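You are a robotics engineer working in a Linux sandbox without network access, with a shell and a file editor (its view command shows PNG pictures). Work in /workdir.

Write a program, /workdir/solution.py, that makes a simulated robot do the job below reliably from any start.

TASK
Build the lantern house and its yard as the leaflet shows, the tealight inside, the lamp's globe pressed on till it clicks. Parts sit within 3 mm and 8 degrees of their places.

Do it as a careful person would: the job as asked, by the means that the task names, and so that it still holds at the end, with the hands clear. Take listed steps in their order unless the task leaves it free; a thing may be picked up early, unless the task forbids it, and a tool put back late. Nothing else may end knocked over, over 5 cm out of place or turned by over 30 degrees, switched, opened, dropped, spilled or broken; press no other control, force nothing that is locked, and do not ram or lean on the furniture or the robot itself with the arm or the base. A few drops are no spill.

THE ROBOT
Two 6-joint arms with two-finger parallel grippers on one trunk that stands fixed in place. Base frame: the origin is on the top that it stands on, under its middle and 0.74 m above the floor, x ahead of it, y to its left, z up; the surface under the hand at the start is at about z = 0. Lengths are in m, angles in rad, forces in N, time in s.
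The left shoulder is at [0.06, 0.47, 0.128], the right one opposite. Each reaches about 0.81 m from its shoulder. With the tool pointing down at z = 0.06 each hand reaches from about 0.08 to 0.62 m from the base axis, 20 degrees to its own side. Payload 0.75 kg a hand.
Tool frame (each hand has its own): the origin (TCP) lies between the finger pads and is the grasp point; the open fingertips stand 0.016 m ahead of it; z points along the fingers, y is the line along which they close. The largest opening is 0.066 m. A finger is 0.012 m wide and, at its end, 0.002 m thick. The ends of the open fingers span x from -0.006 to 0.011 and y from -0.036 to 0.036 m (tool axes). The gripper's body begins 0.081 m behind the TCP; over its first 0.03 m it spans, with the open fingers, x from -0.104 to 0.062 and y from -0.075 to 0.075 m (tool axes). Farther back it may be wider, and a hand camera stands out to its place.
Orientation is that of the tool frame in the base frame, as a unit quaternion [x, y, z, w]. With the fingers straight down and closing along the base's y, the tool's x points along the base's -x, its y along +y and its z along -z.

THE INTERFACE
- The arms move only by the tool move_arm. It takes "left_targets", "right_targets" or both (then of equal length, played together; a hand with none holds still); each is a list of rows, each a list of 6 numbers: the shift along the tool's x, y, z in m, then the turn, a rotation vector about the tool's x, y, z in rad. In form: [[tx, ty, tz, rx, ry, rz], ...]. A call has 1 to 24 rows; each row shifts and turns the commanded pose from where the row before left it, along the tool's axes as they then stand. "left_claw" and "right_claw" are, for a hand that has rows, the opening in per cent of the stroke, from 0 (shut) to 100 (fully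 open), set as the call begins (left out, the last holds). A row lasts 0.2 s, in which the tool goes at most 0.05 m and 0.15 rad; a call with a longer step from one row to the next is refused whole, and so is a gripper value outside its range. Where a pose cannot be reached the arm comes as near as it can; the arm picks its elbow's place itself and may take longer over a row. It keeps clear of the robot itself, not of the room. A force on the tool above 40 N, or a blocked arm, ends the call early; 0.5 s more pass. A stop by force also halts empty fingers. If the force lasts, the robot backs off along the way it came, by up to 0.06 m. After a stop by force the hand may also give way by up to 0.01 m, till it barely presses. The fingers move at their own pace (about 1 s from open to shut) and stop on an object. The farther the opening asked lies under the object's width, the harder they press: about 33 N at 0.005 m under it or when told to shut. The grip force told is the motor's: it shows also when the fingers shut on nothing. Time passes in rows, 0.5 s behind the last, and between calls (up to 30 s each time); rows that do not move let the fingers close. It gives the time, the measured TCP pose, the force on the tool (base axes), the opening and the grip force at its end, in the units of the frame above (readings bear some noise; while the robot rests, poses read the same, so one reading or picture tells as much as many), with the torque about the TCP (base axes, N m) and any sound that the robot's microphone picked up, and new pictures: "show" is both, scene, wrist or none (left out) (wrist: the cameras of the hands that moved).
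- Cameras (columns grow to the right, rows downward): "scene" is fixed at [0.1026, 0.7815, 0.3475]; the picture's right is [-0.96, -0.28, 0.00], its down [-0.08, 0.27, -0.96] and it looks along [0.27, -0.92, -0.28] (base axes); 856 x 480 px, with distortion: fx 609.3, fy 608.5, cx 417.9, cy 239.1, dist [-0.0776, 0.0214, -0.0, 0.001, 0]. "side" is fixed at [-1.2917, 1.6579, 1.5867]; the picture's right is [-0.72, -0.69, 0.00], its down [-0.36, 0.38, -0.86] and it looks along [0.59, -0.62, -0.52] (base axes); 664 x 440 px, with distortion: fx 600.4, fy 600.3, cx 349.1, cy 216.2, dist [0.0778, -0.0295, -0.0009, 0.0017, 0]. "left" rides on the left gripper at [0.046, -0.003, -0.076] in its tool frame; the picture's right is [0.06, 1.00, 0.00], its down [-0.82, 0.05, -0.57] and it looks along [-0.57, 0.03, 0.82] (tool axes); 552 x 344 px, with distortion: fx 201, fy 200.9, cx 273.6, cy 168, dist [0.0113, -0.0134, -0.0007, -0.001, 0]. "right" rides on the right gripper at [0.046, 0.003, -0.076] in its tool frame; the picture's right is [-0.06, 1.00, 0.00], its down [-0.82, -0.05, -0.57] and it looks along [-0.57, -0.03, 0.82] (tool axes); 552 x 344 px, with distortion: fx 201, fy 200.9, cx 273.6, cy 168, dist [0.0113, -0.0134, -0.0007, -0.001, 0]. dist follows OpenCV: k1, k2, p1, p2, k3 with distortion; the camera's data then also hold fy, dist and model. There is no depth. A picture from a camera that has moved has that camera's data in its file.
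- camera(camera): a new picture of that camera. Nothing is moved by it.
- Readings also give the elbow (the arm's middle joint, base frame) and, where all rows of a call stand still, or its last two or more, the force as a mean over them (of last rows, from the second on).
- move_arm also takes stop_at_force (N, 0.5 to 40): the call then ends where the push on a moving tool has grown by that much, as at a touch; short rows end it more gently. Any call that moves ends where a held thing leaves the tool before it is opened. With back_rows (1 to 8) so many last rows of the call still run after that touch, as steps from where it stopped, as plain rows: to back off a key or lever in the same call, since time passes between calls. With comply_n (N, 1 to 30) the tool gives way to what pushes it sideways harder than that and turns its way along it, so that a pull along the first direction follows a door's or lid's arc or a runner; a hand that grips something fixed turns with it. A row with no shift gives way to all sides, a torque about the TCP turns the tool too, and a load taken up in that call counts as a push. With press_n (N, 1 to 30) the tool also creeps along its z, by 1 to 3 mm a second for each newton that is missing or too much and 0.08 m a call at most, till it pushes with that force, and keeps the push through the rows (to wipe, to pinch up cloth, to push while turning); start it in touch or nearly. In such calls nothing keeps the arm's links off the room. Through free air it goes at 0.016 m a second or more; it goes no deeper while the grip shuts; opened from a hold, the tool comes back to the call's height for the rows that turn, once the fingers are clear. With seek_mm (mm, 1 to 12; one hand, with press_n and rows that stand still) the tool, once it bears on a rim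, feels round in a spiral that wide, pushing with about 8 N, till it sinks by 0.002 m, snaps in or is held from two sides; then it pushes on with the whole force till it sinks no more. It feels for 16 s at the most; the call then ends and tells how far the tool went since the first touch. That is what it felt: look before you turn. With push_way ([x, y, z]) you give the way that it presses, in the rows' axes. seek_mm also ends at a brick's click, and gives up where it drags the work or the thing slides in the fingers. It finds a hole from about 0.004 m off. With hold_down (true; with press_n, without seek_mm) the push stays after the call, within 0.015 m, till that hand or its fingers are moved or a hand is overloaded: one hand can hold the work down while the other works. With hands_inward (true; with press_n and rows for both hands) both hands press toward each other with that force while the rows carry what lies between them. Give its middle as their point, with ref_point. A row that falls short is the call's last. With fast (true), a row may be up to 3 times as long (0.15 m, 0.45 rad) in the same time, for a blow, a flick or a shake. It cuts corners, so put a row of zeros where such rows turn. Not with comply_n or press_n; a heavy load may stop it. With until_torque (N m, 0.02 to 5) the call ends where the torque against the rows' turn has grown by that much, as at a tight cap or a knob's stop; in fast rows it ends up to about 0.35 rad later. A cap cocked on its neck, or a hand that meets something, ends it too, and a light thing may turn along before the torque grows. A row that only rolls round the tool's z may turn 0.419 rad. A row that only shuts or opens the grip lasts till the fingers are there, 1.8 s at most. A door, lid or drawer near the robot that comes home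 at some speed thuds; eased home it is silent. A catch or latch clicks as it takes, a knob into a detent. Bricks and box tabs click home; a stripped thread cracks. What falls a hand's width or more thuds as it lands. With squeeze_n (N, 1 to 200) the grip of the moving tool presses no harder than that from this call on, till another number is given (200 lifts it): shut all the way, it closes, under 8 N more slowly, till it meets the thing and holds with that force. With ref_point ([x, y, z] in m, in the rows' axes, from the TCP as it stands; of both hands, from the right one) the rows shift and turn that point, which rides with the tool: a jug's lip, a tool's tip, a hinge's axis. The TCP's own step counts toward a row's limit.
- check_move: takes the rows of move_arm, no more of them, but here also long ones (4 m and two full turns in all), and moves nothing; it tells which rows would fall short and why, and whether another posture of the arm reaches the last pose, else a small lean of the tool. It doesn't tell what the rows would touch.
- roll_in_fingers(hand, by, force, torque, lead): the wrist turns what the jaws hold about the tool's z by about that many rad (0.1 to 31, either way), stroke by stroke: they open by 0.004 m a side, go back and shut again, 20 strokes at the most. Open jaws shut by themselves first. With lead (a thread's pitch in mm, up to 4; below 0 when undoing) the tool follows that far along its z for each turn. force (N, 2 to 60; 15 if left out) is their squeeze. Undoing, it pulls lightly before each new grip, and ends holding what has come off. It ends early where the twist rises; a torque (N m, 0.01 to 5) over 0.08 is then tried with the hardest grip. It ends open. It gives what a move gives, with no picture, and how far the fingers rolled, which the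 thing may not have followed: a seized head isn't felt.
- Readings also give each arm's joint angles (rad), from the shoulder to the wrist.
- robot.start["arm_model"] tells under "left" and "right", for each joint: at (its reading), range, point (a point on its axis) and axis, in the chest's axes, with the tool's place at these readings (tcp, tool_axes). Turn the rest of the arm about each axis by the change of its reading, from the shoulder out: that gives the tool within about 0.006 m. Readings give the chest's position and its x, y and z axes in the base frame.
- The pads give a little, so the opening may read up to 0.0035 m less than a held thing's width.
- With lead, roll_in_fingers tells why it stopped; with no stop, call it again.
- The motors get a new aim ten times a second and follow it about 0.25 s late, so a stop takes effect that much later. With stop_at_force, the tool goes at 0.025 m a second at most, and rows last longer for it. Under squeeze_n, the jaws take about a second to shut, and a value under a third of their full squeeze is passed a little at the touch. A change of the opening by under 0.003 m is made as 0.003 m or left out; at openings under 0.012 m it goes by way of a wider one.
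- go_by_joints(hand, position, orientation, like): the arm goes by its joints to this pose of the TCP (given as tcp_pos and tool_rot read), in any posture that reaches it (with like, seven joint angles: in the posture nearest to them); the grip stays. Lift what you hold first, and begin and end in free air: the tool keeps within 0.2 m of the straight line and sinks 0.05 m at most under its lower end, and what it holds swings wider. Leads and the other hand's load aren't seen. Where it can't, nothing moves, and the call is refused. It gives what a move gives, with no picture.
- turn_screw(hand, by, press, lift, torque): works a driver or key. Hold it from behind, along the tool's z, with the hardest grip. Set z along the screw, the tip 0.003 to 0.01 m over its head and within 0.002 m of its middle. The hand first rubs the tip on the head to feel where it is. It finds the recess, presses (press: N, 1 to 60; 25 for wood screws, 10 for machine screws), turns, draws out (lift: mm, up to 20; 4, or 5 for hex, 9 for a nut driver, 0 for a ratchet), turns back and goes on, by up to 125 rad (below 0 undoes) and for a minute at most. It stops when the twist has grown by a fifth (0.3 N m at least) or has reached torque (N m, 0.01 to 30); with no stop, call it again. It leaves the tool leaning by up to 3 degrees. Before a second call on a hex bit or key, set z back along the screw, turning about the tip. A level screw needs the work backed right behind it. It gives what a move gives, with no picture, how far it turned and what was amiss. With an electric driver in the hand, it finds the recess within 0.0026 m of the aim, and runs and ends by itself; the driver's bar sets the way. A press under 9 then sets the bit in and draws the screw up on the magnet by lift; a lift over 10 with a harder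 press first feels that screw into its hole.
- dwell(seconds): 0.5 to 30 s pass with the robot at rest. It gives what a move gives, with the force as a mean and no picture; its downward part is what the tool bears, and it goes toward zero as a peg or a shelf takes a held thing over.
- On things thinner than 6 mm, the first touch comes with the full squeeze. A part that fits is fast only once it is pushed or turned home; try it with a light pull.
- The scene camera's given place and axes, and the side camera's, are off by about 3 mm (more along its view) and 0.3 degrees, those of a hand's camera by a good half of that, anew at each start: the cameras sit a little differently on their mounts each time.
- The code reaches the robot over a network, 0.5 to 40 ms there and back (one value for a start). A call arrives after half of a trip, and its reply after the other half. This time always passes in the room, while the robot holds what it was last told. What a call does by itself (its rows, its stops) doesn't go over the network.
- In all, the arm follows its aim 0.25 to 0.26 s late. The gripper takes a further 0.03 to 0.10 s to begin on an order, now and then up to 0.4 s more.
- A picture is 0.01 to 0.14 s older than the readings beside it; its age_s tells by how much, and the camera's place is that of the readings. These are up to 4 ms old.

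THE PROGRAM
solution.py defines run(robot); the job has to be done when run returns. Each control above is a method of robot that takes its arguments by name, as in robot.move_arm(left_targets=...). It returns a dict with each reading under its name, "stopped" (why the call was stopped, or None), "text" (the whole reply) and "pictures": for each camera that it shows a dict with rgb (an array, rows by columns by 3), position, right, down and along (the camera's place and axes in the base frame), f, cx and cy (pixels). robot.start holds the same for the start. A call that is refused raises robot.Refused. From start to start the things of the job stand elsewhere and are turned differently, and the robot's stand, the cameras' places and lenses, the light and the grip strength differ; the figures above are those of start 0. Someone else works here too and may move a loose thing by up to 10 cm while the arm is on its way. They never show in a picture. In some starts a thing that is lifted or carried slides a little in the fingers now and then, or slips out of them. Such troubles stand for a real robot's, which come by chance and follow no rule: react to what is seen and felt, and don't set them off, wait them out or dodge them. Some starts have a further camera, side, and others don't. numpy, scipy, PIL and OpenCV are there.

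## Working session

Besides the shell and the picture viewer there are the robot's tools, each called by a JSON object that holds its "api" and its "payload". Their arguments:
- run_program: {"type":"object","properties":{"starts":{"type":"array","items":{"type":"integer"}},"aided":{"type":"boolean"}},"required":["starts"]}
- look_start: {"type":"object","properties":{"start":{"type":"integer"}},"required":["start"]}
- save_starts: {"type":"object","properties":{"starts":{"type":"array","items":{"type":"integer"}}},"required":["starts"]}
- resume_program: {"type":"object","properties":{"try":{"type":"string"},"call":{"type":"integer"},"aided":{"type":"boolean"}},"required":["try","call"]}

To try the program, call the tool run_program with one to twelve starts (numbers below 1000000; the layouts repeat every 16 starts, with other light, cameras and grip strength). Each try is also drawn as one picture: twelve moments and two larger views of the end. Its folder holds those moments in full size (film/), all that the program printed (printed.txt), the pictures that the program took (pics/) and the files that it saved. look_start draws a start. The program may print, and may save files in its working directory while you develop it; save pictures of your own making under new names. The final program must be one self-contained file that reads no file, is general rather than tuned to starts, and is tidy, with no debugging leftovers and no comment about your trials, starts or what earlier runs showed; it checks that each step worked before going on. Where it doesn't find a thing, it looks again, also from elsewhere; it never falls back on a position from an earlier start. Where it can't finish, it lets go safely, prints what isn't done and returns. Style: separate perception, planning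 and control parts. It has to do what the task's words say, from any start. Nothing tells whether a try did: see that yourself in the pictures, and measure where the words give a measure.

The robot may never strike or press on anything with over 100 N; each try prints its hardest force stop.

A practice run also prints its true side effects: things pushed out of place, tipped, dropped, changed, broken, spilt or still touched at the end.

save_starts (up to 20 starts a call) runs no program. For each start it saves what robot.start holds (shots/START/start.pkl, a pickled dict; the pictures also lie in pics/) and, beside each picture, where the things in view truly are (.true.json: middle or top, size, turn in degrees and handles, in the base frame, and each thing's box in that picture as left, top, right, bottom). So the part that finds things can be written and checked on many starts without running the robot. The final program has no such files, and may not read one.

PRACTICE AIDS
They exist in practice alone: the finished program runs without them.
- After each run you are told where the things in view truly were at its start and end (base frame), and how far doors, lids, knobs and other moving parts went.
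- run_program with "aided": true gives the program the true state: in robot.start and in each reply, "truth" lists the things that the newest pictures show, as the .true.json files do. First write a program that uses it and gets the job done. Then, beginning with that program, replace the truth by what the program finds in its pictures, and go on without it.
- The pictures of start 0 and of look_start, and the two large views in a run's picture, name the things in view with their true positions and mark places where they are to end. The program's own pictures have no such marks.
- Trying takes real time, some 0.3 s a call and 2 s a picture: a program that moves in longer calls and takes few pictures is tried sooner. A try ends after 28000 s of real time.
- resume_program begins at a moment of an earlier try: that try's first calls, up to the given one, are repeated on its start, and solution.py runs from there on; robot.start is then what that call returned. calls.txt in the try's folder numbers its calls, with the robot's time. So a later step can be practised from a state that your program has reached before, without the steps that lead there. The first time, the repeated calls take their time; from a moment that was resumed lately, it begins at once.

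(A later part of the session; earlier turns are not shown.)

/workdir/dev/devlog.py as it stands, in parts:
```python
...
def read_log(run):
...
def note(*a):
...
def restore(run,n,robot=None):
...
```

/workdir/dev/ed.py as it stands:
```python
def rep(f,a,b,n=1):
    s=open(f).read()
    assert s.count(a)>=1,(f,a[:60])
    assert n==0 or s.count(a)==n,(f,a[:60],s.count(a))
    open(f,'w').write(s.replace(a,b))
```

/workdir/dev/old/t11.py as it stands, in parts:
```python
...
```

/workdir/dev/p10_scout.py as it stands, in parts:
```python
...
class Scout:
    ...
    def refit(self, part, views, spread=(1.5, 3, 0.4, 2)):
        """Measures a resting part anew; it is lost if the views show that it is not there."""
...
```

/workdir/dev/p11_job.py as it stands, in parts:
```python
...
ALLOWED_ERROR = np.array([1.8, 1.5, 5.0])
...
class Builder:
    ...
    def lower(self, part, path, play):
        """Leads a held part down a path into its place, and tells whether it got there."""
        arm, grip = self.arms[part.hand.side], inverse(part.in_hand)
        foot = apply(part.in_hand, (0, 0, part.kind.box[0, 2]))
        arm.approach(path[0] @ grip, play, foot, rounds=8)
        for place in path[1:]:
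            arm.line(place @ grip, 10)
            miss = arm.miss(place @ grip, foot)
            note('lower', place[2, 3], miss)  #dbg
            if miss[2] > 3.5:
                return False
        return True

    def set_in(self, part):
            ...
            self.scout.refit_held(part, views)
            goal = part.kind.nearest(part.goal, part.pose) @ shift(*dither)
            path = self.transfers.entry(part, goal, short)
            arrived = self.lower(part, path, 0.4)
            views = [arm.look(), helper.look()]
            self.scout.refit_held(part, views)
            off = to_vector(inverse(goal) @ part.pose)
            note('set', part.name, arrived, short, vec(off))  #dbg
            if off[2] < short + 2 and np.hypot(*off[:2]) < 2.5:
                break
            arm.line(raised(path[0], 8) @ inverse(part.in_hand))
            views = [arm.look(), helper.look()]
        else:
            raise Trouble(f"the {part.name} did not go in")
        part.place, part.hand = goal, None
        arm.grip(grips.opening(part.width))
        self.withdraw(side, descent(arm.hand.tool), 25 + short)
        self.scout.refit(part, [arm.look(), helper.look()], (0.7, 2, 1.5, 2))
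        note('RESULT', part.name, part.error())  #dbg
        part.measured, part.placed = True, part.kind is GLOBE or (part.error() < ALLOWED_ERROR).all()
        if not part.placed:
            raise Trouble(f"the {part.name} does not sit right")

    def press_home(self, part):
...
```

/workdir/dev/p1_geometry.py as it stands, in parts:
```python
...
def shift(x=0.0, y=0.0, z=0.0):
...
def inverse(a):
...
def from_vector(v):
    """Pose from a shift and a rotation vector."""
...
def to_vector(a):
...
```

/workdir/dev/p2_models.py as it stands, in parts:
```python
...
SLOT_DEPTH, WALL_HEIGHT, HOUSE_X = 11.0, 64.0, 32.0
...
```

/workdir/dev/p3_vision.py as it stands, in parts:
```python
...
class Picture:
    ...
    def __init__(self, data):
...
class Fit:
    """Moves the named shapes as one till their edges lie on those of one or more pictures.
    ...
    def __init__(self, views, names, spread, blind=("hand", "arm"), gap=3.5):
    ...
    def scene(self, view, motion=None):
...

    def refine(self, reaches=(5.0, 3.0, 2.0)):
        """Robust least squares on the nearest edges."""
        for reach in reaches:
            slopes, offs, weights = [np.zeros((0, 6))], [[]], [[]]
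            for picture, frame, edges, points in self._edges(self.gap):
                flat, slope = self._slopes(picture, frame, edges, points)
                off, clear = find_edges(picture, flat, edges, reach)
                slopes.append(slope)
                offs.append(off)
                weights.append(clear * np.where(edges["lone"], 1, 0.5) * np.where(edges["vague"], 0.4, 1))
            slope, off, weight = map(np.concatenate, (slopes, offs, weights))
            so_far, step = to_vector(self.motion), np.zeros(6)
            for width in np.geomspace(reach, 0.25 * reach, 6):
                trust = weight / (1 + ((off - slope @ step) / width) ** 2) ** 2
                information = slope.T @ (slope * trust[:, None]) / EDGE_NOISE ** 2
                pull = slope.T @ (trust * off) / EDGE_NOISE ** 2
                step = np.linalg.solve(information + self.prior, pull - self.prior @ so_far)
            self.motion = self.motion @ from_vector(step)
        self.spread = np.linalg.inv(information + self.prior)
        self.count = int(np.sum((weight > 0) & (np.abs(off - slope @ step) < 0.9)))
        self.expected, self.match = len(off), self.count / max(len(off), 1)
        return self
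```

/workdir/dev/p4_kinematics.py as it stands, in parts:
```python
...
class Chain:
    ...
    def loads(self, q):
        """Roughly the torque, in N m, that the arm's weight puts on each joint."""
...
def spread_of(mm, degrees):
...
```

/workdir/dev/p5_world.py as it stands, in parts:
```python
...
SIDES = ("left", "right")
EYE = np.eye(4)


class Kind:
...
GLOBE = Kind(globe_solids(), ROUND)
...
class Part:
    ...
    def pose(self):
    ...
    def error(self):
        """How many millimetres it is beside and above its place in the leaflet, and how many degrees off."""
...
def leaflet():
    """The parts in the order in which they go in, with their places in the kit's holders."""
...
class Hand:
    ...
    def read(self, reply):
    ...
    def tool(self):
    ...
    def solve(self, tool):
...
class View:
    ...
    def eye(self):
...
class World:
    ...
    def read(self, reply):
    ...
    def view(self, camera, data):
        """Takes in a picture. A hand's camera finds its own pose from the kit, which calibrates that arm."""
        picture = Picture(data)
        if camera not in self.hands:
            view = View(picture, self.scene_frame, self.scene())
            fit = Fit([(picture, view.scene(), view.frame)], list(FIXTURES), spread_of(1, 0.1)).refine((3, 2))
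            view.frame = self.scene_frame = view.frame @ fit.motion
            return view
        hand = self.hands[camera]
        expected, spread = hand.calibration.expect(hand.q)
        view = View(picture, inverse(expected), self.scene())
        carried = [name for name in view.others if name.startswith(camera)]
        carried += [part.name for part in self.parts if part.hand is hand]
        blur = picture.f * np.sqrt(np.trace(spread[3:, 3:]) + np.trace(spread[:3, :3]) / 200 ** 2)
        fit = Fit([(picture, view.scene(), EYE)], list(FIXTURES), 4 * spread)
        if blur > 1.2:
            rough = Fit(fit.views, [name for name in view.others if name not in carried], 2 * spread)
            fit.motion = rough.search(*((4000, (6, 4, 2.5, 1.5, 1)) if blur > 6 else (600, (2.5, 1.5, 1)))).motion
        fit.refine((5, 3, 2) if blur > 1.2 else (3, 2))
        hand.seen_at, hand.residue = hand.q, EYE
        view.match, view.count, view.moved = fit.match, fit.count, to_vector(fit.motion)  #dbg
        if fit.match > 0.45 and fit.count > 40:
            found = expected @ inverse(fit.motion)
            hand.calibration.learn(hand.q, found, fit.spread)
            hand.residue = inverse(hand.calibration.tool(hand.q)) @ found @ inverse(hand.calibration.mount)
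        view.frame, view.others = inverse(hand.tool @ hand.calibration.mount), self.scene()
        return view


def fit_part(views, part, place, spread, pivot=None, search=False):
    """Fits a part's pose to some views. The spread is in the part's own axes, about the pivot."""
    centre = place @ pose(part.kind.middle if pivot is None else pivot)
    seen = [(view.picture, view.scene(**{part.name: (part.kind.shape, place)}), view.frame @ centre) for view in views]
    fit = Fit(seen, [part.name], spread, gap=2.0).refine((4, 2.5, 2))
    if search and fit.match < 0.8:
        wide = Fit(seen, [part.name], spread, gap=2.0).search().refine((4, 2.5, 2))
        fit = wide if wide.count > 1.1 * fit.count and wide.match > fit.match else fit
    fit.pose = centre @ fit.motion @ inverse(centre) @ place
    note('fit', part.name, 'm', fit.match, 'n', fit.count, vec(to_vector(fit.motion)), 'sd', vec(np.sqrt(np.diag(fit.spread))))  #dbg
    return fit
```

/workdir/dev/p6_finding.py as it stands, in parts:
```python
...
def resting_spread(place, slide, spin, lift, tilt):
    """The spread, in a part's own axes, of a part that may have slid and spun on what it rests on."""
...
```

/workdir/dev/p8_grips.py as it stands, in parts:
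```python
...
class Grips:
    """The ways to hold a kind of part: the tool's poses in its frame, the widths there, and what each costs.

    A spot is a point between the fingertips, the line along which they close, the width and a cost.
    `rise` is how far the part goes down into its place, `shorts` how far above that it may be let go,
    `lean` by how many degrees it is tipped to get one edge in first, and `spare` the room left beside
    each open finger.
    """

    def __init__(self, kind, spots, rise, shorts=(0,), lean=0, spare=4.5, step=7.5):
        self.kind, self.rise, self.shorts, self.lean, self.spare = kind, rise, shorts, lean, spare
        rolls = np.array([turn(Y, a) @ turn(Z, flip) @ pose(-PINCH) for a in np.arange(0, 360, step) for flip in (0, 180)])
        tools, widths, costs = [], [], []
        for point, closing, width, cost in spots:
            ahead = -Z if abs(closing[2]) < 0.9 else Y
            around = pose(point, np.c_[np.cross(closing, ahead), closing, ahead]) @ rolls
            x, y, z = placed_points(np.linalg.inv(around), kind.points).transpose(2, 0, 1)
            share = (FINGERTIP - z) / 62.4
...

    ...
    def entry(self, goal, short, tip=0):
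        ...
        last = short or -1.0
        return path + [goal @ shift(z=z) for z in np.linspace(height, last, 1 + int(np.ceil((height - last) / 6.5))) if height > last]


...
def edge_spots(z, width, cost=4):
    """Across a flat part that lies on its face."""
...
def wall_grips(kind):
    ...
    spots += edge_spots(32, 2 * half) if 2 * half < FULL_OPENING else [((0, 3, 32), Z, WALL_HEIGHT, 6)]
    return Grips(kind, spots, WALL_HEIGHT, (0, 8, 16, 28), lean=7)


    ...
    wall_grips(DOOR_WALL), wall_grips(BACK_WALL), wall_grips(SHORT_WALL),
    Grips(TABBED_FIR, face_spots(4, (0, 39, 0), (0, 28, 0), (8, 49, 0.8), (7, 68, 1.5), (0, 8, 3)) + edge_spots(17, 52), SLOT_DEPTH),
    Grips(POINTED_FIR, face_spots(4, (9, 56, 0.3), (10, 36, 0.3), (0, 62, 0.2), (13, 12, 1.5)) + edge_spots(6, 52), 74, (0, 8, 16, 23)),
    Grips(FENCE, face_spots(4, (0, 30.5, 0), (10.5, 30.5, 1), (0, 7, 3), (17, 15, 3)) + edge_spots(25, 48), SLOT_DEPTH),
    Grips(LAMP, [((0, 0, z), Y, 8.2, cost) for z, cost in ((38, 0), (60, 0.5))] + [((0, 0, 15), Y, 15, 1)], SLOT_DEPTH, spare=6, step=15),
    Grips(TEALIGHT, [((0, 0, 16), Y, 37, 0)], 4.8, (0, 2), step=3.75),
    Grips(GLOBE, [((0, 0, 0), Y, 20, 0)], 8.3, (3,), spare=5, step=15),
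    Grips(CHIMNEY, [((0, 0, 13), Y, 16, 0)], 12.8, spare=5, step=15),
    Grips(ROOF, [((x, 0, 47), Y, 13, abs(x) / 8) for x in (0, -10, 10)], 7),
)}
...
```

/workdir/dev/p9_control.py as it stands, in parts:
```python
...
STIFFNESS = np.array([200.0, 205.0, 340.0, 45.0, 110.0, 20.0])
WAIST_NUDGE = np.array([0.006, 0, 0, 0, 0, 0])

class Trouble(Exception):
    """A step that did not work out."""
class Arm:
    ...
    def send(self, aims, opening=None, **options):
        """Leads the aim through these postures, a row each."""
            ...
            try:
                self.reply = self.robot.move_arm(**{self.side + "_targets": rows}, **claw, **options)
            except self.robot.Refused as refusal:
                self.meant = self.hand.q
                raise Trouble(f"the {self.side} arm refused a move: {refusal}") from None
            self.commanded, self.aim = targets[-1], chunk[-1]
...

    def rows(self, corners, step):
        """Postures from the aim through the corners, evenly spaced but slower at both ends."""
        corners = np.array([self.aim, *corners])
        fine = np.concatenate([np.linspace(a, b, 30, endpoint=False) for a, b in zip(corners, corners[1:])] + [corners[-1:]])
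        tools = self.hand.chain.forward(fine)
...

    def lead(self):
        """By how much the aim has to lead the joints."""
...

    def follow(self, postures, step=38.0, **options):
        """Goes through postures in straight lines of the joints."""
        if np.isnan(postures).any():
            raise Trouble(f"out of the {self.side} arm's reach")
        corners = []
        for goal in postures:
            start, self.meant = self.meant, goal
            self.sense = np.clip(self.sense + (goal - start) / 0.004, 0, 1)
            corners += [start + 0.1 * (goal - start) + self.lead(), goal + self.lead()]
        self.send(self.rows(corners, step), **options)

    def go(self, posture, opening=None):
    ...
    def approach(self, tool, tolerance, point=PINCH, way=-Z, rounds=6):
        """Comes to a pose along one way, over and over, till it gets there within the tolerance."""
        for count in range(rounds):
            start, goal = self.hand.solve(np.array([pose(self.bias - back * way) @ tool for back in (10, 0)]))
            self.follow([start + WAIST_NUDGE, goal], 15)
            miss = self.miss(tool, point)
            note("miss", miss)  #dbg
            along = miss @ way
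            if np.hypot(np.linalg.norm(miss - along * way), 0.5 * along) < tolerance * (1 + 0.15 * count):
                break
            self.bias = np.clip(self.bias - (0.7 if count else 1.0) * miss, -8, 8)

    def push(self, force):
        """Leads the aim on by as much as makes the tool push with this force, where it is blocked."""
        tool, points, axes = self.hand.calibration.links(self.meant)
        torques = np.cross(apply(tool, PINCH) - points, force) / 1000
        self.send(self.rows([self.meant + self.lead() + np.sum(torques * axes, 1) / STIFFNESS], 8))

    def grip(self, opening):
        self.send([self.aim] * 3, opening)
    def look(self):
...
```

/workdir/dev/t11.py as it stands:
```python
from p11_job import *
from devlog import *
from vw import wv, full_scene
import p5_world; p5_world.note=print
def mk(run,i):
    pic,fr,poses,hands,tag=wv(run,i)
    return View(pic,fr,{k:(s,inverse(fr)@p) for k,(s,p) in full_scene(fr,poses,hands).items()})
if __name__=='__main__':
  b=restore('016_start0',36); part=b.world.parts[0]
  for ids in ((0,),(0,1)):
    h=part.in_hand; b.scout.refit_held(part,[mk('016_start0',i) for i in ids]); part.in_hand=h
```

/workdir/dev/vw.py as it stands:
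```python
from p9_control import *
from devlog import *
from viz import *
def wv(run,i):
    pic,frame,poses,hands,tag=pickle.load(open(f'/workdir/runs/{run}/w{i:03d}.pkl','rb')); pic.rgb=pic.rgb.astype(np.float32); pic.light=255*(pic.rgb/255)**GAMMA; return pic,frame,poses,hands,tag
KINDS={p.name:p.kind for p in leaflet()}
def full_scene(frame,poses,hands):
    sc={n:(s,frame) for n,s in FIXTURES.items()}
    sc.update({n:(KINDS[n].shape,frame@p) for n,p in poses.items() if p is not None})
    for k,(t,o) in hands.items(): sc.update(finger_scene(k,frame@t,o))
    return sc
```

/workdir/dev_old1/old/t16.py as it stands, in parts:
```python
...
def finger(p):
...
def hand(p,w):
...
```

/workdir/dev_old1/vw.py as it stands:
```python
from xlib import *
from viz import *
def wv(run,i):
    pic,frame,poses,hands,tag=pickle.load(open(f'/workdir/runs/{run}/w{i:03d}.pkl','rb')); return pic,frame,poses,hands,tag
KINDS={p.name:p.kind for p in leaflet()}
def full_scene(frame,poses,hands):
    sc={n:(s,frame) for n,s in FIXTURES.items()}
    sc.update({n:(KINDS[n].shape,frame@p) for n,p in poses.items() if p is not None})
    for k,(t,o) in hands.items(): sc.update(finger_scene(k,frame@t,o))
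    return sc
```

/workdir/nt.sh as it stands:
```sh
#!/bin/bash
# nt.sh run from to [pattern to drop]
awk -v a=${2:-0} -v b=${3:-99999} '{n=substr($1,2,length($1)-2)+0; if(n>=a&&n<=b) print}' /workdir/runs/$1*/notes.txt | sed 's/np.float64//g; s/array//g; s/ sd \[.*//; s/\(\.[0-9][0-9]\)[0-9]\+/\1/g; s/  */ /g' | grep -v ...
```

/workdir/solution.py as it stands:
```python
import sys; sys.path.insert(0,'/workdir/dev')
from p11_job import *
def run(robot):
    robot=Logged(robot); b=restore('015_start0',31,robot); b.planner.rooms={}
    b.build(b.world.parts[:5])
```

View /workdir/runs/017_start0/film.png

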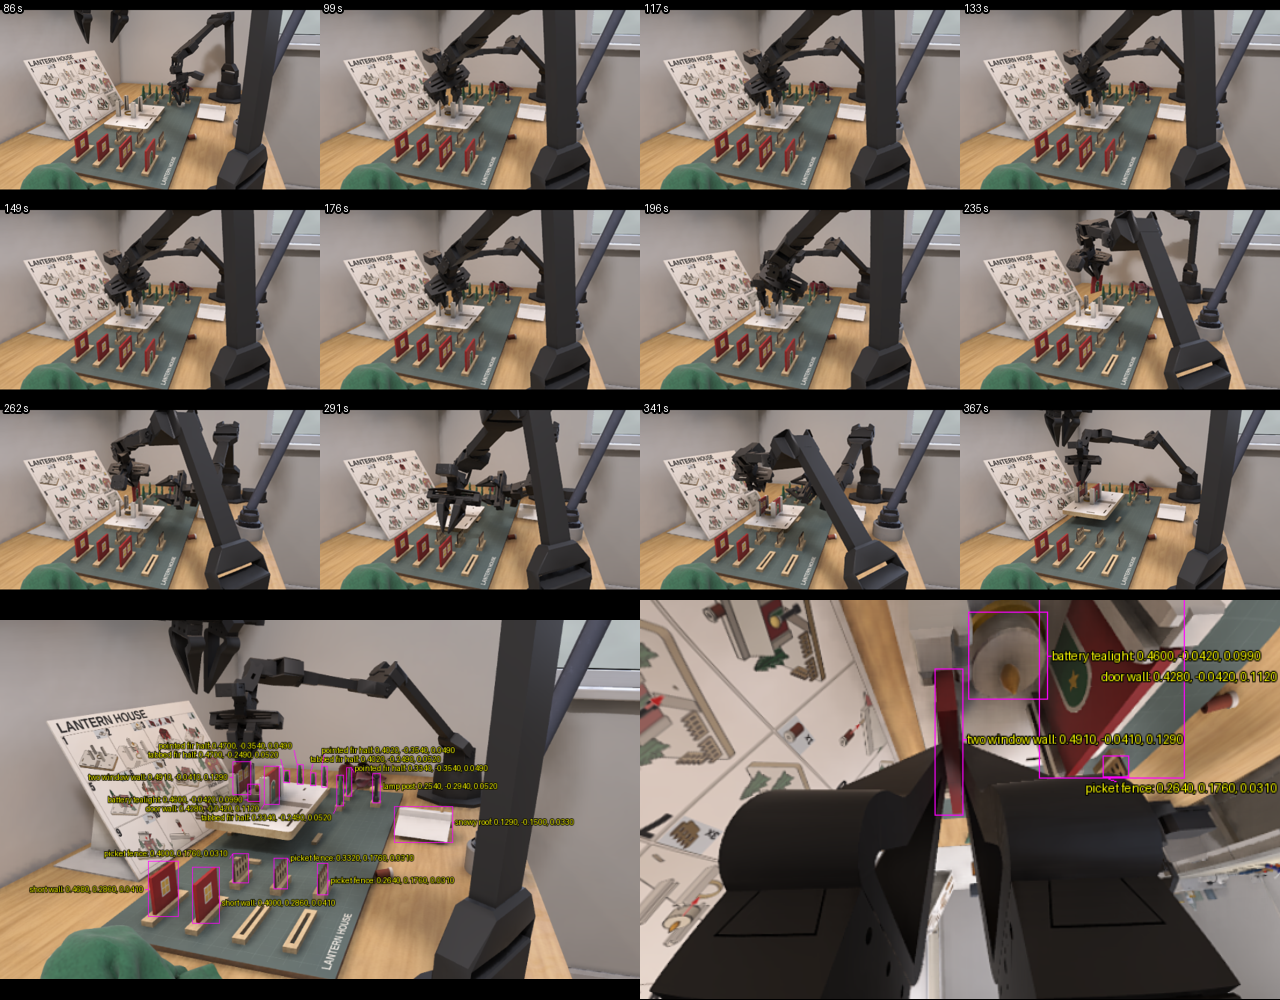

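```bash
cd /workdir/dev; cat > jl2.py <<'E'
"""replays commanded poses of a log: prints aim-q per joint"""
from p11_job import *
from devlog import *
import sys
def replay(run,base):
    b=restore(run,base); cmd={s:b.arms[s].commanded for s in SIDES}; n=base; prev={s:b.world.hands[s].q for s in SIDES}
    for name,kw,r,t in list(read_log(run))[1:]:
        n+=1
        for s in SIDES:
            if s+'_targets' not in kw: continue
            h=b.world.hands[s]; aims=[h.chain.solve(cmd[s])]
            for row in kw[s+'_targets']:
                cmd[s]=cmd[s]@from_vector(np.array(row)*(1e3,1e3,1e3,1,1,1)); aims.append(h.chain.solve(cmd[s]))
            h.read(r)
            yield n,s,np.array(aims),prev[s],h.q,h,r
            prev[s]=h.q
            if r['stopped']: cmd[s]=h.reading
if __name__=='__main__':
  for n,s,aims,q0,q,h,r in replay(sys.argv[1],int(sys.argv[2])):
    if int(sys.argv[3])<=n<=int(sys.argv[4]) and np.ptp(aims,axis=0).max()>1e-6:
        print(n,s[0],len(aims)-1,'lead',np.round(1e3*(aims[-1]-q)).astype(int),'moved',np.round(1e3*(q-q0)).astype(int),'sh',np.round(1e3*(aims[:,1]-q[1])).astype(int)[:9],'L%.1f'%h.chain.loads(q)[1],'F',h.force.round().astype(int))
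E
python jl2.py 017_start0 31 36 54; python jl2.py 017_start0 31 130 153
```

```text
37 r 5 lead [  0  -4  30   2 -20   1] moved [  5   2   4 -19 -14   5] sh [-47 -34  -8  -3  -4  -4] L10.6 F [4 4 4]
38 r 6 lead [ -3 -17  21   2 -13  -1] moved [  9 -19  62  -1 -43   6] sh [ 15   5 -15 -33 -18 -17 -17] L10.6 F [14 16 10]
39 r 5 lead [ -1 -13  17   3  -9  -2] moved [-5 -2  0  0  0 -5] sh [-15 -22 -28 -15 -13 -13] L10.6 F [ 8 10  3]
40 r 6 lead [ -3 -19  15   4  -8  -1] moved [ 3  0  3 -2 -1  1] sh [-13 -20 -33 -31 -20 -19 -19] L10.6 F [4 4 1]
41 r 5 lead [-3  1 17  2 -9  0] moved [ 0  1 -9  2  6 -2] sh [-20 -11  -8   0   1   1] L10.6 F [4 5 4]
42 r 6 lead [ -2 -14  15   3  -7   0] moved [-1 -1  7  0 -6 -2] sh [  2  -6 -22 -26 -15 -14 -14] L10.6 F [ 9 10  4]
45 r 3 lead [ -2  -8  22   9 -15  -5] moved [  -2   50 -100    5   90    1] sh [-64 -43 -19  -8] L10.7 F [-17 -19  -4]
48 r 5 lead [ -1 -45  29   2 -20   0] moved [  6 -19  47 -19 -45   6] sh [ 10  -3 -29 -44 -45 -45] L10.6 F [18 21  4]
49 r 6 lead [ -2 -20  29   4 -20  -1] moved [  3   5 -24  -2  17   3] sh [-50 -36  -8   6 -18 -19 -20] L10.6 F [6 8 2]
50 r 4 lead [ -2 -28  42   2 -32  -2] moved [ -1   2 -10   2  10  -1] sh [-22  -5 -25 -28 -28] L10.7 F [0 1 2]
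51 r 4 lead [ -3 -20  32   5 -20  -1] moved [  1  -1  15  -2 -18  -2] sh [-27  -8 -17 -19 -20] L10.7 F [ 8 11  3]
52 r 5 lead [ -3 -46  29   5 -19  -5] moved [ 0 -2  7  0 -2  3] sh [-18 -27 -43 -45 -46 -46] L10.6 F [15 17  0]
53 r 6 lead [ -3 -22  38   5 -24  -4] moved [  0   4 -18   0  12   0] sh [-50 -37 -11   1 -21 -22 -22] L10.7 F [2 3 2]
130 r 24 lead [ 6  7 -3 -3 -9 -7] moved [  820   408   362 -1405  -129 -1647] sh [-434 -416 -383 -367 -352 -337 -323 -308 -294] L7.8 F [ -2 -12   0]
131 r 5 lead [ 6  7 -2 -2 -6  1] moved [  47  190  -17 -112  -18 -158] sh [-183 -161 -126  -48   -9    7] L8.4 F [ -2 -12   2]
133 l 6 lead [ -4 -13   3  -2  -5   5] moved [  34  -98  280 -142 -234  147] sh [ 60  28 -39 -32 -15 -13 -13] L9.6 F [ 9 -8  2]
134 l 6 lead [ -5  -7  11  -1 -14   7] moved [  1  -1 -36   6  32 -17] sh [-12 -19 -28 -25  -8  -7  -7] L9.6 F [ 7 -5  2]
135 l 6 lead [ -3 -13  15  -7 -14  10] moved [-2 -1 -1  5 -2 -2] sh [ -6 -15 -33 -32 -15 -14 -13] L9.6 F [ 8 -8  3]
136 l 6 lead [ -3 -17   6  -4  -5   4] moved [  1  -6  15  -4 -13   9] sh [ -7 -17 -37 -37 -19 -17 -17] L9.6 F [10 -9  2]
137 l 6 lead [ -2 -11   8  -6  -7  10] moved [-1 -6  2  2  0 -6] sh [-11 -19 -35 -31 -13 -12 -11] L9.5 F [ 9 -8  4]
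138 l 6 lead [-5 -2 -4  1 -2  1] moved [  3   0  18 -10 -10  13] sh [-12 -19 -31 -21  -4  -3  -2] L9.5 F [ 8 -6  3]
139 l 4 lead [-4 13  4 -5 -5  7] moved [ -2   0 -21   9  10 -11] sh [-2 10 11 12 13] L9.5 F [ 2 -2  4]
140 l 7 lead [-6 -4  0  2 -3  0] moved [  2   0  19  -9 -13  13] sh [ 13   3 -16 -33 -24  -6  -5  -4] L9.5 F [ 8 -6  2]
141 l 4 lead [-3 11  2  4 -3 -2] moved [ -3   2  13  -7 -15  12] sh [-6 -1  9 11 11] L9.5 F [-6  6  0]
142 l 5 lead [  1 -31   2   3  -3  -7] moved [ 3 -8 12 -1 -2 11] sh [ 19  12  -3 -18 -26 -31] L9.5 F [ 14 -14   0]
143 l 6 lead [ -2  19 -17   2  10  -5] moved [ -38   87 -188  149  150 -140] sh [-118 -108  -87  -64  -17    9   19] L9.9 F [-11  13  -4]
144 l 3 lead [-2 16  3 -3 -4  4] moved [ -2   5   9  -2 -14   4] sh [14 14 15 16] L9.9 F [2 0 4]
145 l 3 lead [-2 16  3 -4 -6 -2] moved [  1   1  18  -6 -16  15] sh [15 15 16 16] L9.9 F [1 0 5]
146 l 3 lead [-2 12  6 -5 -8  1] moved [  0   5  14  -2 -15   4] sh [10 11 11 12] L9.9 F [0 2 3]
147 l 3 lead [ -2   9   8  -3 -10   2] moved [  0   4  15  -5 -15   7] sh [7 8 9 9] L9.9 F [ 3 -2  4]
148 l 3 lead [-3 12  6 -3 -9  0] moved [  0   0  18  -4 -18  10] sh [10 11 12 12] L9.9 F [ 2 -2  5]
149 l 3 lead [-4 12  5  0 -8 -1] moved [  1   3  15  -6 -17   9] sh [ 9 10 11 12] L9.9 F [ 2 -1  4]
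150 l 3 lead [ -4  11  12  -1 -14   0] moved [  0   4   8  -2 -10   7] sh [ 7  9 10 11] L9.9 F [2 1 6]
151 l 3 lead [ -3  10  15  -4 -15   3] moved [ -1   4  11  -1 -15   4] sh [ 6  8  9 10] L9.9 F [2 0 5]
152 l 3 lead [ -3  10  12  -4 -13   2] moved [  0   4  15  -4 -17   8] sh [ 6  8 10 10] L9.9 F [2 0 6]
153 l 3 lead [ -3  10  10  -2 -11   1] moved [ -1   5  14  -6 -18   9] sh [ 5  7  9 10] L9.9 F [0 3 7]
```

```bash
cd /workdir/dev; ../nt.sh 017 150 198 | grep view; python ov.py 017 "(39,40,41,42)" "wall 2" 70
```

```text
[154] view 35 left m 0.77 n 444 [0.43, -0.2, -0.05, 0.04, -0.11, 0.03]
[155] view 36 right m 0.86 n 425 [-0.18, 0.4, -0.23, 0.04, 0.06, -0.01]
[158] view 37 left m 0.81 n 414 [0.03, 0.11, -0.17, 0.07, -0.05, 0.08]
[159] view 38 right m 0.83 n 447 [-0.13, 0.05, -0.07, -0.0, 0.02, 0.03]
[161] view 39 left m 0.59 n 130 [-0.59, 0.09, 0.04, 0.01, -0.03, -0.04]
[171] view 40 left m 0.81 n 292 [0.28, 0.22, 0.21, -0.02, -0.1, -0.0]
[173] view 41 right m 0.74 n 405 [0.34, 0.11, -0.33, -0.05, -0.02, -0.03]
[190] view 42 left m 0.73 n 325 [0.3, 0.11, 0.18, 0.05, -0.14, 0.11]
[191] view 43 right m 0.75 n 374 [0.36, 0.13, -0.15, -0.04, -0.03, 0.03]
[194] view 44 left m 0.76 n 343 [0.07, -0.16, 0.17, -0.01, -0.08, -0.02]
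[195] view 45 right m 0.78 n 396 [0.28, 0.18, -0.13, -0.01, 0.02, -0.07]
[198] view 46 right m 0.85 n 426 [0.52, 0.44, -0.25, 0.0, -0.08, -0.02]
```

```bash
cd /workdir/dev; python ov.py 017 "(40,41,42,43,44,45)" "wall 2" 75
```

```text
(no output)
```

View /workdir/v/a.png

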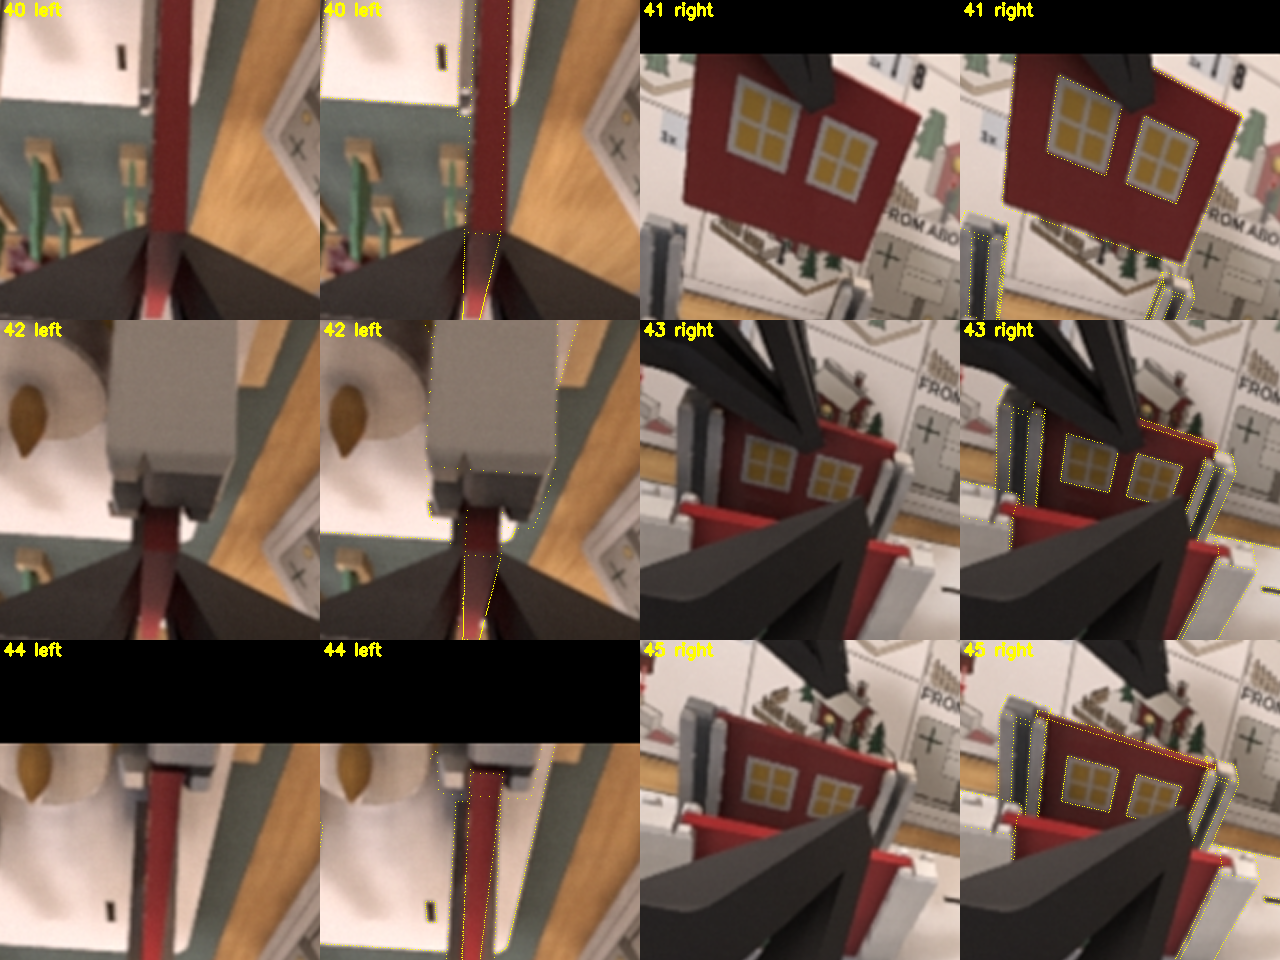

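```bash
cd /workdir/dev; cat > t12.py <<'E'
from t11 import *
part=leaflet()[2]; views=[mk('017_start0',i) for i in (44,45)]
place=views[0].others['wall 2'][1]
for sp in ((0.7,2,1.5,2),(0.4,0.7,1.5,0.7)):
  for search in (False,True):
    for vs in (views,views[1:]):
        fit_part(vs,part,place,resting_spread(place,*sp),search=search)
E
python t12.py | cut -c1-150
```

```text
fit wall 2 m 0.696078431372549 n 142 [-0.28, 1.07, -1.13, -2.62, 1.98, 4.22] sd [0.15, 0.49, 0.18, 0.87, 0.49, 0.22]
fit wall 2 m 0.9130434782608695 n 105 [0.03, 0.2, 0.04, 0.27, -0.07, -0.05] sd [0.16, 0.56, 0.47, 0.99, 0.68, 1.15]
fit wall 2 m 0.696078431372549 n 142 [-0.28, 1.07, -1.13, -2.62, 1.98, 4.22] sd [0.15, 0.49, 0.18, 0.87, 0.49, 0.22]
fit wall 2 m 0.9130434782608695 n 105 [0.03, 0.2, 0.04, 0.27, -0.07, -0.05] sd [0.16, 0.56, 0.47, 0.99, 0.68, 1.15]
fit wall 2 m 0.42805755395683454 n 119 [0.05, 0.2, -0.0, -0.06, -0.18, -0.2] sd [0.11, 0.27, 0.18, 0.46, 0.36, 0.45]
fit wall 2 m 0.8907563025210085 n 106 [0.02, 0.09, 0.08, 0.12, -0.06, 0.0] sd [0.12, 0.37, 0.31, 0.59, 0.41, 0.58]
fit wall 2 m 0.7340425531914894 n 207 [0.02, -0.17, 0.17, -0.31, -0.12, -0.37] sd [0.11, 0.12, 0.14, 0.3, 0.38, 0.22]
fit wall 2 m 0.8907563025210085 n 106 [0.02, 0.09, 0.08, 0.12, -0.06, 0.0] sd [0.12, 0.37, 0.31, 0.59, 0.41, 0.58]
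```

```bash
cd /workdir/dev; python - <<'E'
from ed import rep
f='p5_world.py'
rep(f,"""    fit = Fit(seen, [part.name], spread, gap=2.0).refine((4, 2.5, 2))
    if search and fit.match < 0.8:
        wide = Fit(seen, [part.name], spread, gap=2.0).search().refine((4, 2.5, 2))
        fit = wide if wide.count > 1.1 * fit.count and wide.match > fit.match else fit
""","""    near, wide, far = (Fit(seen, [part.name], spread, gap=2.0) for _ in range(3))
    fits = [wide.refine((4, 2.5, 2))]
    if search and wide.match < 0.85:
        fits += [near.refine((2, 2)), far.search().refine((3, 2))]
    fit = max(fits, key=Fit.support)
""")
rep(f,"""            hand.residue = inverse(hand.calibration.tool(hand.q)) @ found @ inverse(hand.calibration.mount)
""","""            # The plate has some play between its cleats, and it is the plate that the parts have to meet.
            play = Fit([(picture, fit.scene(fit.views[0]), inverse(found))], ["plate"], PLATE_PLAY).refine((2.5, 2))
            view.moved = np.r_[to_vector(play.motion)[:2], play.count, 0, 0, to_vector(play.motion)[5]]  #dbg
            found = inverse(play.motion) @ found
            hand.residue = inverse(hand.calibration.tool(hand.q)) @ found @ inverse(hand.calibration.mount)
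""")
rep(f,"EYE = np.eye(4)\n","EYE = np.eye(4)\nPLATE_PLAY = spread_of((0.6, 0.6, 0.1), (0.04, 0.04, 0.25))\n")
f='p3_vision.py'
rep(f,"""    def refine(self, reaches""","""    def support(self):
        \"\"\"How much speaks for the motion found: edges met, less edges missed and how unlikely it is.\"\"\"
        motion = to_vector(self.motion)
        return self.count - 0.3 * (self.expected - self.count) - 2 * motion @ self.prior @ motion

    def refine(self, reaches""")
f='p9_control.py'
rep(f,"WAIST_NUDGE = np.array([0.006, 0, 0, 0, 0, 0])","RUN_UP = np.array([6, 7, 7, 8, 8, 8]) / 1000")
rep(f,"""    def follow(self, postures, step=38.0, **options):
        \"\"\"Goes through postures in straight lines of the joints.\"\"\"
        if np.isnan(postures).any():
            raise Trouble(f"out of the {self.side} arm's reach")
        corners = []
        for goal in postures:
            start, self.meant = self.meant, goal
            self.sense = np.clip(self.sense + (goal - start) / 0.004, 0, 1)
            corners += [start + 0.1 * (goal - start) + self.lead(), goal + self.lead()]
        self.send(self.rows(corners, step), **options)
""","""    def aims(self, postures, step):
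        \"\"\"The aims that lead the joints through postures in straight lines.\"\"\"
        if np.isnan(postures).any():
            raise Trouble(f"out of the {self.side} arm's reach")
        corners = [self.meant + self.lead()]
        for goal in postures:
            start, self.meant = self.meant, goal
            self.sense = np.clip(self.sense + (goal - start) / 0.004, 0, 1)
            corners += [start + 0.1 * (goal - start) + self.lead(), goal + self.lead()]
        return self.rows(corners, step)

    def follow(self, postures, step=38.0, **options):
        self.send(self.aims(postures, step), **options)
""")
rep(f,"""        \"\"\"Postures from the aim through the corners, evenly spaced but slower at both ends.\"\"\"
        corners = np.array([self.aim, *corners])
""","""        \"\"\"Postures through the corners, evenly spaced but slower at both ends.\"\"\"
        corners = np.array(corners)
""")
rep(f,"""        corners = [self.meant + self.lead()]
""","""        corners = [self.aim]
""")
rep(f,"""        return self.rows(corners, step)
""","""        self.aim = corners[-1]
        return self.rows(corners, step)
""")
rep(f,"""                self.meant = self.hand.q
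                raise Trouble(f"the {self.side} arm refused""","""                self.aim, self.meant = self.hand.chain.solve(self.commanded), self.hand.q
                raise Trouble(f"the {self.side} arm refused""")
rep(f,"self.send(self.rows([self.meant + self.lead() +","self.send(self.rows([self.aim, self.meant + self.lead() +")
rep(f,"""        \"\"\"Comes to a pose along one way, over and over, till it gets there within the tolerance.\"\"\"
        for count in range(rounds):
            start, goal = self.hand.solve(np.array([pose(self.bias - back * way) @ tool for back in (10, 0)]))
            self.follow([start + WAIST_NUDGE, goal], 15)
            miss = self.miss(tool, point)
            note("miss", miss)  #dbg
            along = miss @ way
            if np.hypot(np.linalg.norm(miss - along * way), 0.5 * along) < tolerance * (1 + 0.15 * count):
                break
""","""        \"\"\"Comes to a pose along one way, over and over, till it gets there within the tolerance.

        Every joint takes a run-up, always from the same side, so that its lag repeats.
        \"\"\"
        start, goal = self.hand.solve(np.array([pose(-8 * way) @ tool, tool]))
        run_up = np.copysign(np.maximum(np.abs(goal - start), RUN_UP), goal - start)
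        if way[2] < -0.7:
            run_up[1] = max(goal[1] - start[1], 0.016)
        for count in range(rounds):
            goal = self.hand.solve(pose(self.bias) @ tool)
            back = self.aims([goal - run_up], 20)
            self.send(np.concatenate([back, back[-1:], self.aims([goal], 12)]))
            miss = self.miss(tool, point)
            note("miss", miss)  #dbg
            along = miss @ way
            if np.hypot(np.linalg.norm(miss - along * way), 0.4 * along) < tolerance * (1 + 0.15 * count):
                break
""")
f='p8_grips.py'
rep(f,"""        return path + [goal @ shift(z=z) for z in np.linspace(height, last, 1 + int(np.ceil((height - last) / 6.5))) if height > last]""",
"""        steps = np.linspace(max(height, last), last, 1 + int(max(0, np.ceil((height - last) / 8))))
        return path + [goal @ shift(z=z) for z in steps]""")
rep(f,"""    `rise` is how far the part goes down into its place, `shorts` how far above that it may be let go,
    `lean` by how many degrees it is tipped to get one edge in first, and `spare` the room left beside
    each open finger.""","""    `rise` is how far the part goes down into its place, `caught` from how far above that its place guides
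    it, `shorts` at which heights it may be let go, `lean` by how many degrees it is tipped to get one edge
    in first, and `spare` the room left beside each open finger.""")
rep(f,"""    def __init__(self, kind, spots, rise, shorts=(0,), lean=0, spare=4.5, step=7.5):
        self.kind, self.rise, self.shorts, self.lean, self.spare = kind, rise, shorts, lean, spare""","""    def __init__(self, kind, spots, rise, caught, shorts=(0,), lean=0, spare=4.5, step=7.5):
        self.kind, self.rise, self.caught, self.shorts, self.lean, self.spare = kind, rise, caught, shorts, lean, spare""")
rep(f,"WALL_HEIGHT, (0, 8, 16, 28)","WALL_HEIGHT, 46, (0, 8, 16, 28)")
rep(f,"edge_spots(17, 52), SLOT_DEPTH)","edge_spots(17, 52), SLOT_DEPTH, 6)")
rep(f,"74, (0, 8, 16, 23)","74, 32, (0, 8, 16, 23)")
rep(f,"edge_spots(25, 48), SLOT_DEPTH)","edge_spots(25, 48), SLOT_DEPTH, 6)")
rep(f,"SLOT_DEPTH, spare=6","SLOT_DEPTH, 6, spare=6")
rep(f,"4.8, (0, 2), step","4.8, 3.6, (0, 2), step")
rep(f,"8.3, (3,)","8.3, 5.5, (3,)")
rep(f,"12.8, spare=5","12.8, 8, spare=5")
rep(f,"for x in (0, -10, 10)], 7)","for x in (0, -10, 10)], 7, 3.5)")
f='p11_job.py'
rep(f,"if off[2] < short + 2 and","if off[2] < grips.caught and")
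rep(f,"""        self.scout.refit(part, [arm.look(), helper.look()], (0.7, 2, 1.5, 2))
        note('RESULT', part.name, part.error())  #dbg
        part.measured, part.placed = True, part.kind is GLOBE or (part.error() < ALLOWED_ERROR).all()
        if not part.placed:
            raise Trouble(f"the {part.name} does not sit right")
""","""        self.scout.refit(part, [arm.look(), helper.look()], (0.5, 1, 2, 1.2))
        note('RESULT', part.name, part.error())  #dbg
        part.measured, part.placed = True, True
""")
rep(f,"            if miss[2] > 3.5:","            if miss[2] > 4.5:")
E
python t12.py | cut -c1-100 | head -4; sed -i "s/parts\[:5\]/parts[:6]/" ../solution.py
```

```text
fit wall 2 m 0.696078431372549 n 142 [-0.28, 1.07, -1.13, -2.62, 1.98, 4.22] sd [0.15, 0.49, 0.18, 0
fit wall 2 m 0.9130434782608695 n 105 [0.03, 0.2, 0.04, 0.27, -0.07, -0.05] sd [0.16, 0.56, 0.47, 0.
fit wall 2 m 0.696078431372549 n 142 [-0.28, 1.07, -1.13, -2.62, 1.98, 4.22] sd [0.15, 0.49, 0.18, 0
fit wall 2 m 0.9130434782608695 n 105 [0.03, 0.2, 0.04, 0.27, -0.07, -0.05] sd [0.16, 0.56, 0.47, 0.
```

{"api": "resume_program", "payload": {"try": "015_start0", "call": 31}}

```text
start 0: the program ran to its end; ended at 407 s after 174 calls; force stops 0; side effects: none; picture: runs/018_start0/film.png
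truly, at the start (base frame, m): battery tealight middle [0.277, -0.23, 0.027], turned -68.0 degrees; door wall middle [0.264, 0.286, 0.041], turned -90.0 degrees; two window wall middle [0.332, 0.286, 0.041], turned -90.0 degrees; short wall middle [0.4, 0.286, 0.041], turned -90.0 degrees; short wall middle [0.468, 0.286, 0.041], turned -90.0 degrees; picket fence middle [0.264, 0.176, 0.031], turned -90.0 degrees; picket fence middle [0.332, 0.176, 0.031], turned -90.0 degrees; picket fence middle [0.4, 0.176, 0.031], turned -90.0 degrees; tabbed fir half middle [0.334, -0.249, 0.052], turned -90.0 degrees; pointed fir half middle [0.334, -0.354, 0.049], turned -90.0 degrees; tabbed fir half middle [0.402, -0.249, 0.052], turned -90.0 degrees; pointed fir half middle [0.402, -0.354, 0.049], turned -90.0 degrees; tabbed fir half middle [0.47, -0.249, 0.052], turned -90.0 degrees; pointed fir half middle [0.47, -0.354, 0.049], turned -90.0 degrees; lamp post middle [0.254, -0.294, 0.052], turned -90.0 degrees; snowy roof middle [0.129, -0.15, 0.033], turned 173.0 degrees
truly, at the end (base frame, m): battery tealight middle [0.454, -0.034, 0.043], turned -151.0 degrees; door wall middle [0.422, -0.034, 0.057], turned 90.0 degrees; two window wall middle [0.486, -0.033, 0.057], turned 90.0 degrees; short wall middle [0.453, -0.074, 0.057], turned -180.0 degrees; short wall middle [0.454, 0.006, 0.057], turned 0.0 degrees; picket fence middle [0.264, 0.176, 0.031], turned -90.0 degrees; picket fence middle [0.332, 0.176, 0.031], turned -90.0 degrees; picket fence middle [0.4, 0.176, 0.031], turned -90.0 degrees; tabbed fir half middle [0.466, 0.061, 0.056], turned -90.0 degrees; pointed fir half middle [0.334, -0.354, 0.049], turned -90.0 degrees; tabbed fir half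 middle [0.402, -0.249, 0.052], turned -90.0 degrees; pointed fir half middle [0.402, -0.354, 0.049], turned -90.0 degrees; tabbed fir half middle [0.47, -0.249, 0.052], turned -90.0 degrees; pointed fir half middle [0.47, -0.354, 0.049], turned -90.0 degrees; lamp post middle [0.254, -0.294, 0.052], turned -90.0 degrees; snowy roof middle [0.129, -0.15, 0.033], turned 173.0 degrees
```

```bash
cd /workdir; ./nt.sh 018 0 999 "view|lower"
```

```text
[31] ===== tealight 0s
[36] fit tealight m 0.85 n 186 [0.05, 0.16, 0.89, -1.29, 0.11, -0.06]
[37] miss [ 2.64 -0.7 -1.44]
[38] miss [-0.79 0.52 -1.56]
[39] miss [-0.62 0.18 -2.46]
[40] miss [-1.08 -0.32 -1.99]
[41] miss [0.66 0.16 2.55]
[42] miss [ 0.34 -0.42 0.63]
[45] fit tealight m 0.79 n 124 [0.55, 0.76, 1.34, 0.76, -0.13, 0.12]
[45] set tealight True 2 [0.61, 1.03, 2.0, 1.1, -0.25, 0.13]
[49] fit tealight m 0.80 n 140 [0.06, 0.13, 0.34, 0.34, -0.08, -0.05]
[49] RESULT tealight [0.25 0.34 0.35]
[49] ===== wall 1 50s
[49] plan wall 1 left 2.00 direct 2.00 [ 0. 0. 52.] [ 0.5 -0. -0.87]
[51] fit wall 1 m 0.70 n 130 [-0.52, 0.07, 0.12, -0.22, -0.62, -0.05]
[53] miss [-0.07 -0.8 0.22]
[54] miss [ 0.21 -1.9 0.81]
[55] miss [-0.18 0.49 0.11]
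[56] closed wall 1 3.80 5.00
[64] fit wall 1 m 0.88 n 376 [0.24, -0.04, -0.76, -0.2, 0.78, -0.0]
[65] miss [ 0.17 -0.24 -1.74]
[66] miss [ 0.26 -0.25 0.39]
[79] fit wall 1 m 0.68 n 178 [-0.04, 0.2, 0.3, 0.45, 0.69, -0.19]
[79] set wall 1 True 0 [0.03, 0.46, 0.08, 0.65, 0.72, 0.05]
[83] fit wall 1 m 0.79 n 278 [0.34, 0.05, 0.03, 0.38, 0.08, 0.07]
[83] RESULT wall 1 [0.39 0.03 0.39]
[83] ===== wall 2 112s
[83] plan wall 2 left 3.03 direct 3.03 [ 0. 0. 56.] [ 0.71 0. -0.71]
[85] fit wall 2 m 0.54 n 58 [-0.03, 0.32, 0.02, 0.24, 0.14, -0.2]
[87] miss [-0.78 -1.75 0.11]
[88] miss [-0.42 -0.59 -0.7 ]
[89] miss [-0.76 0.54 -0.63]
[90] miss [ 0.25 -0.79 -0.23]
[91] closed wall 2 3.80 5.00
[98] fit wall 2 m 0.81 n 341 [-0.15, -0.07, -0.04, -0.16, -0.23, -0.33]
[99] miss [-0.26 0.1 -1.8 ]
[100] miss [ 1.07 -0.22 -1.19]
[101] miss [ 0.32 -0.08 1.06]
[102] miss [-0.48 0.02 -0.06]
[114] fit wall 2 m 0.87 n 120 [-0.05, 0.47, -0.3, 0.72, 0.73, 0.97]
[114] set wall 2 True 8 [-0.78, 1.01, 7.67, 0.78, 0.6, 0.85]
[118] fit wall 2 m 0.79 n 189 [-0.73, 0.77, -0.42, 0.45, 0.31, 0.8]
[118] RESULT wall 2 [1.36 0.42 0.97]
[118] ===== wall 3 179s
[118] plan wall 3 left 7.01 direct 7.01 [-14. 0. 54.] [ 0.87 -0. -0.5 ]
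[121] fit wall 3 m 0.74 n 126 [-1.03, -0.2, 0.02, -0.65, -0.6, 0.02]
[123] miss [-0.77 -1.5 -0.5 ]
[124] miss [-0.17 0.24 -0.76]
[125] miss [-0.07 0.93 -0.53]
[126] miss [ 0.47 -0.49 -0.41]
[127] closed wall 3 3.80 5.00
[134] fit wall 3 m 0.96 n 364 [0.91, 0.43, 0.71, 0.86, 0.44, -0.05]
[135] miss [-0.06 -0.17 -3.87]
[136] miss [-0.16 -0.16 -0.93]
[146] fit wall 3 m 0.72 n 132 [-0.54, -1.0, -0.1, 0.71, 0.03, -0.08]
[146] set wall 3 True 28 [-0.26, 0.6, 28.04, 1.18, 0.29, 0.11]
[150] fit wall 3 m 0.74 n 122 [-0.26, 0.43, -0.01, 1.03, -0.05, 0.23]
[150] RESULT wall 3 [1.03 0. 1.06]
[150] ===== wall 4 236s
[150] plan wall 4 left 2.62 direct 2.62 [ 0. 0. 52.] [-0.61 0. -0.79]
[152] fit wall 4 m 0.77 n 142 [-0.17, -0.35, 0.15, -0.35, -0.63, -0.06]
[154] miss [-0.76 -0.67 0. ]
[155] miss [-1.01 -0.38 -0.05]
[156] miss [ 0.08 0.38 -0.45]
[157] closed wall 4 3.80 5.00
[163] fit wall 4 m 0.75 n 275 [-0.07, -0.29, 0.29, 0.2, 0.41, 0.09]
[164] miss [ 0.04 0.05 -1.26]
[165] miss [-0.17 0.14 -0.08]
[176] fit wall 4 m 0.85 n 123 [0.4, -0.25, -0.4, -0.6, 0.37, 0.38]
[176] set wall 4 True 16 [-0.54, -1.07, 14.49, -0.83, 0.28, 0.32]
[180] fit wall 4 m 0.68 n 172 [-0.33, -0.26, 0.43, -0.79, 0.1, -0.86]
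[180] RESULT wall 4 [0.8 0.44 1.17]
[180] ===== tabbed fir half 1 301s
[180] plan tabbed fir half 1 right 3.77 direct 3.77 [ 7. 0. 68.] [ 0.71 0. -0.71]
[182] fit tabbed fir half 1 m 0.98 n 206 [-0.47, -0.2, 0.17, -0.24, -0.15, -0.73]
[184] miss [ 1.07 -0.94 -0.39]
[185] miss [ 1.76 -0.64 -0.1 ]
[186] miss [-0.16 0.18 -0.33]
[187] closed tabbed fir half 1 3.20 4
[194] fit tabbed fir half 1 m 0.93 n 275 [-0.42, -0.59, 0.28, 0.03, -0.14, -0.87]
[195] miss [ 2.38 -1.07 -2.98]
[196] miss [ 1.19 -1.27 -2.2 ]
[197] miss [-0.33 -0.19 0.31]
[201] fit tabbed fir half 1 m 0.86 n 151 [1.07, 0.22, 0.82, -0.59, 0.48, 0.38]
[201] set tabbed fir half 1 True 0 [0.01, 0.88, -0.5, -0.92, 0.79, 0.41]
[205] fit tabbed fir half 1 m 0.96 n 210 [-0.15, 0.05, -1.22, 0.17, -0.15, 0.25]
[205] RESULT tabbed fir half 1 [0.17 1.22 0.34]
```

```bash
cd /workdir; sed -i "s/restore('015_start0',31,robot)/restore('018_start0',180,robot)/; s/parts\[:6\]/parts[5:]/" solution.py
```

```text
(no output)
```

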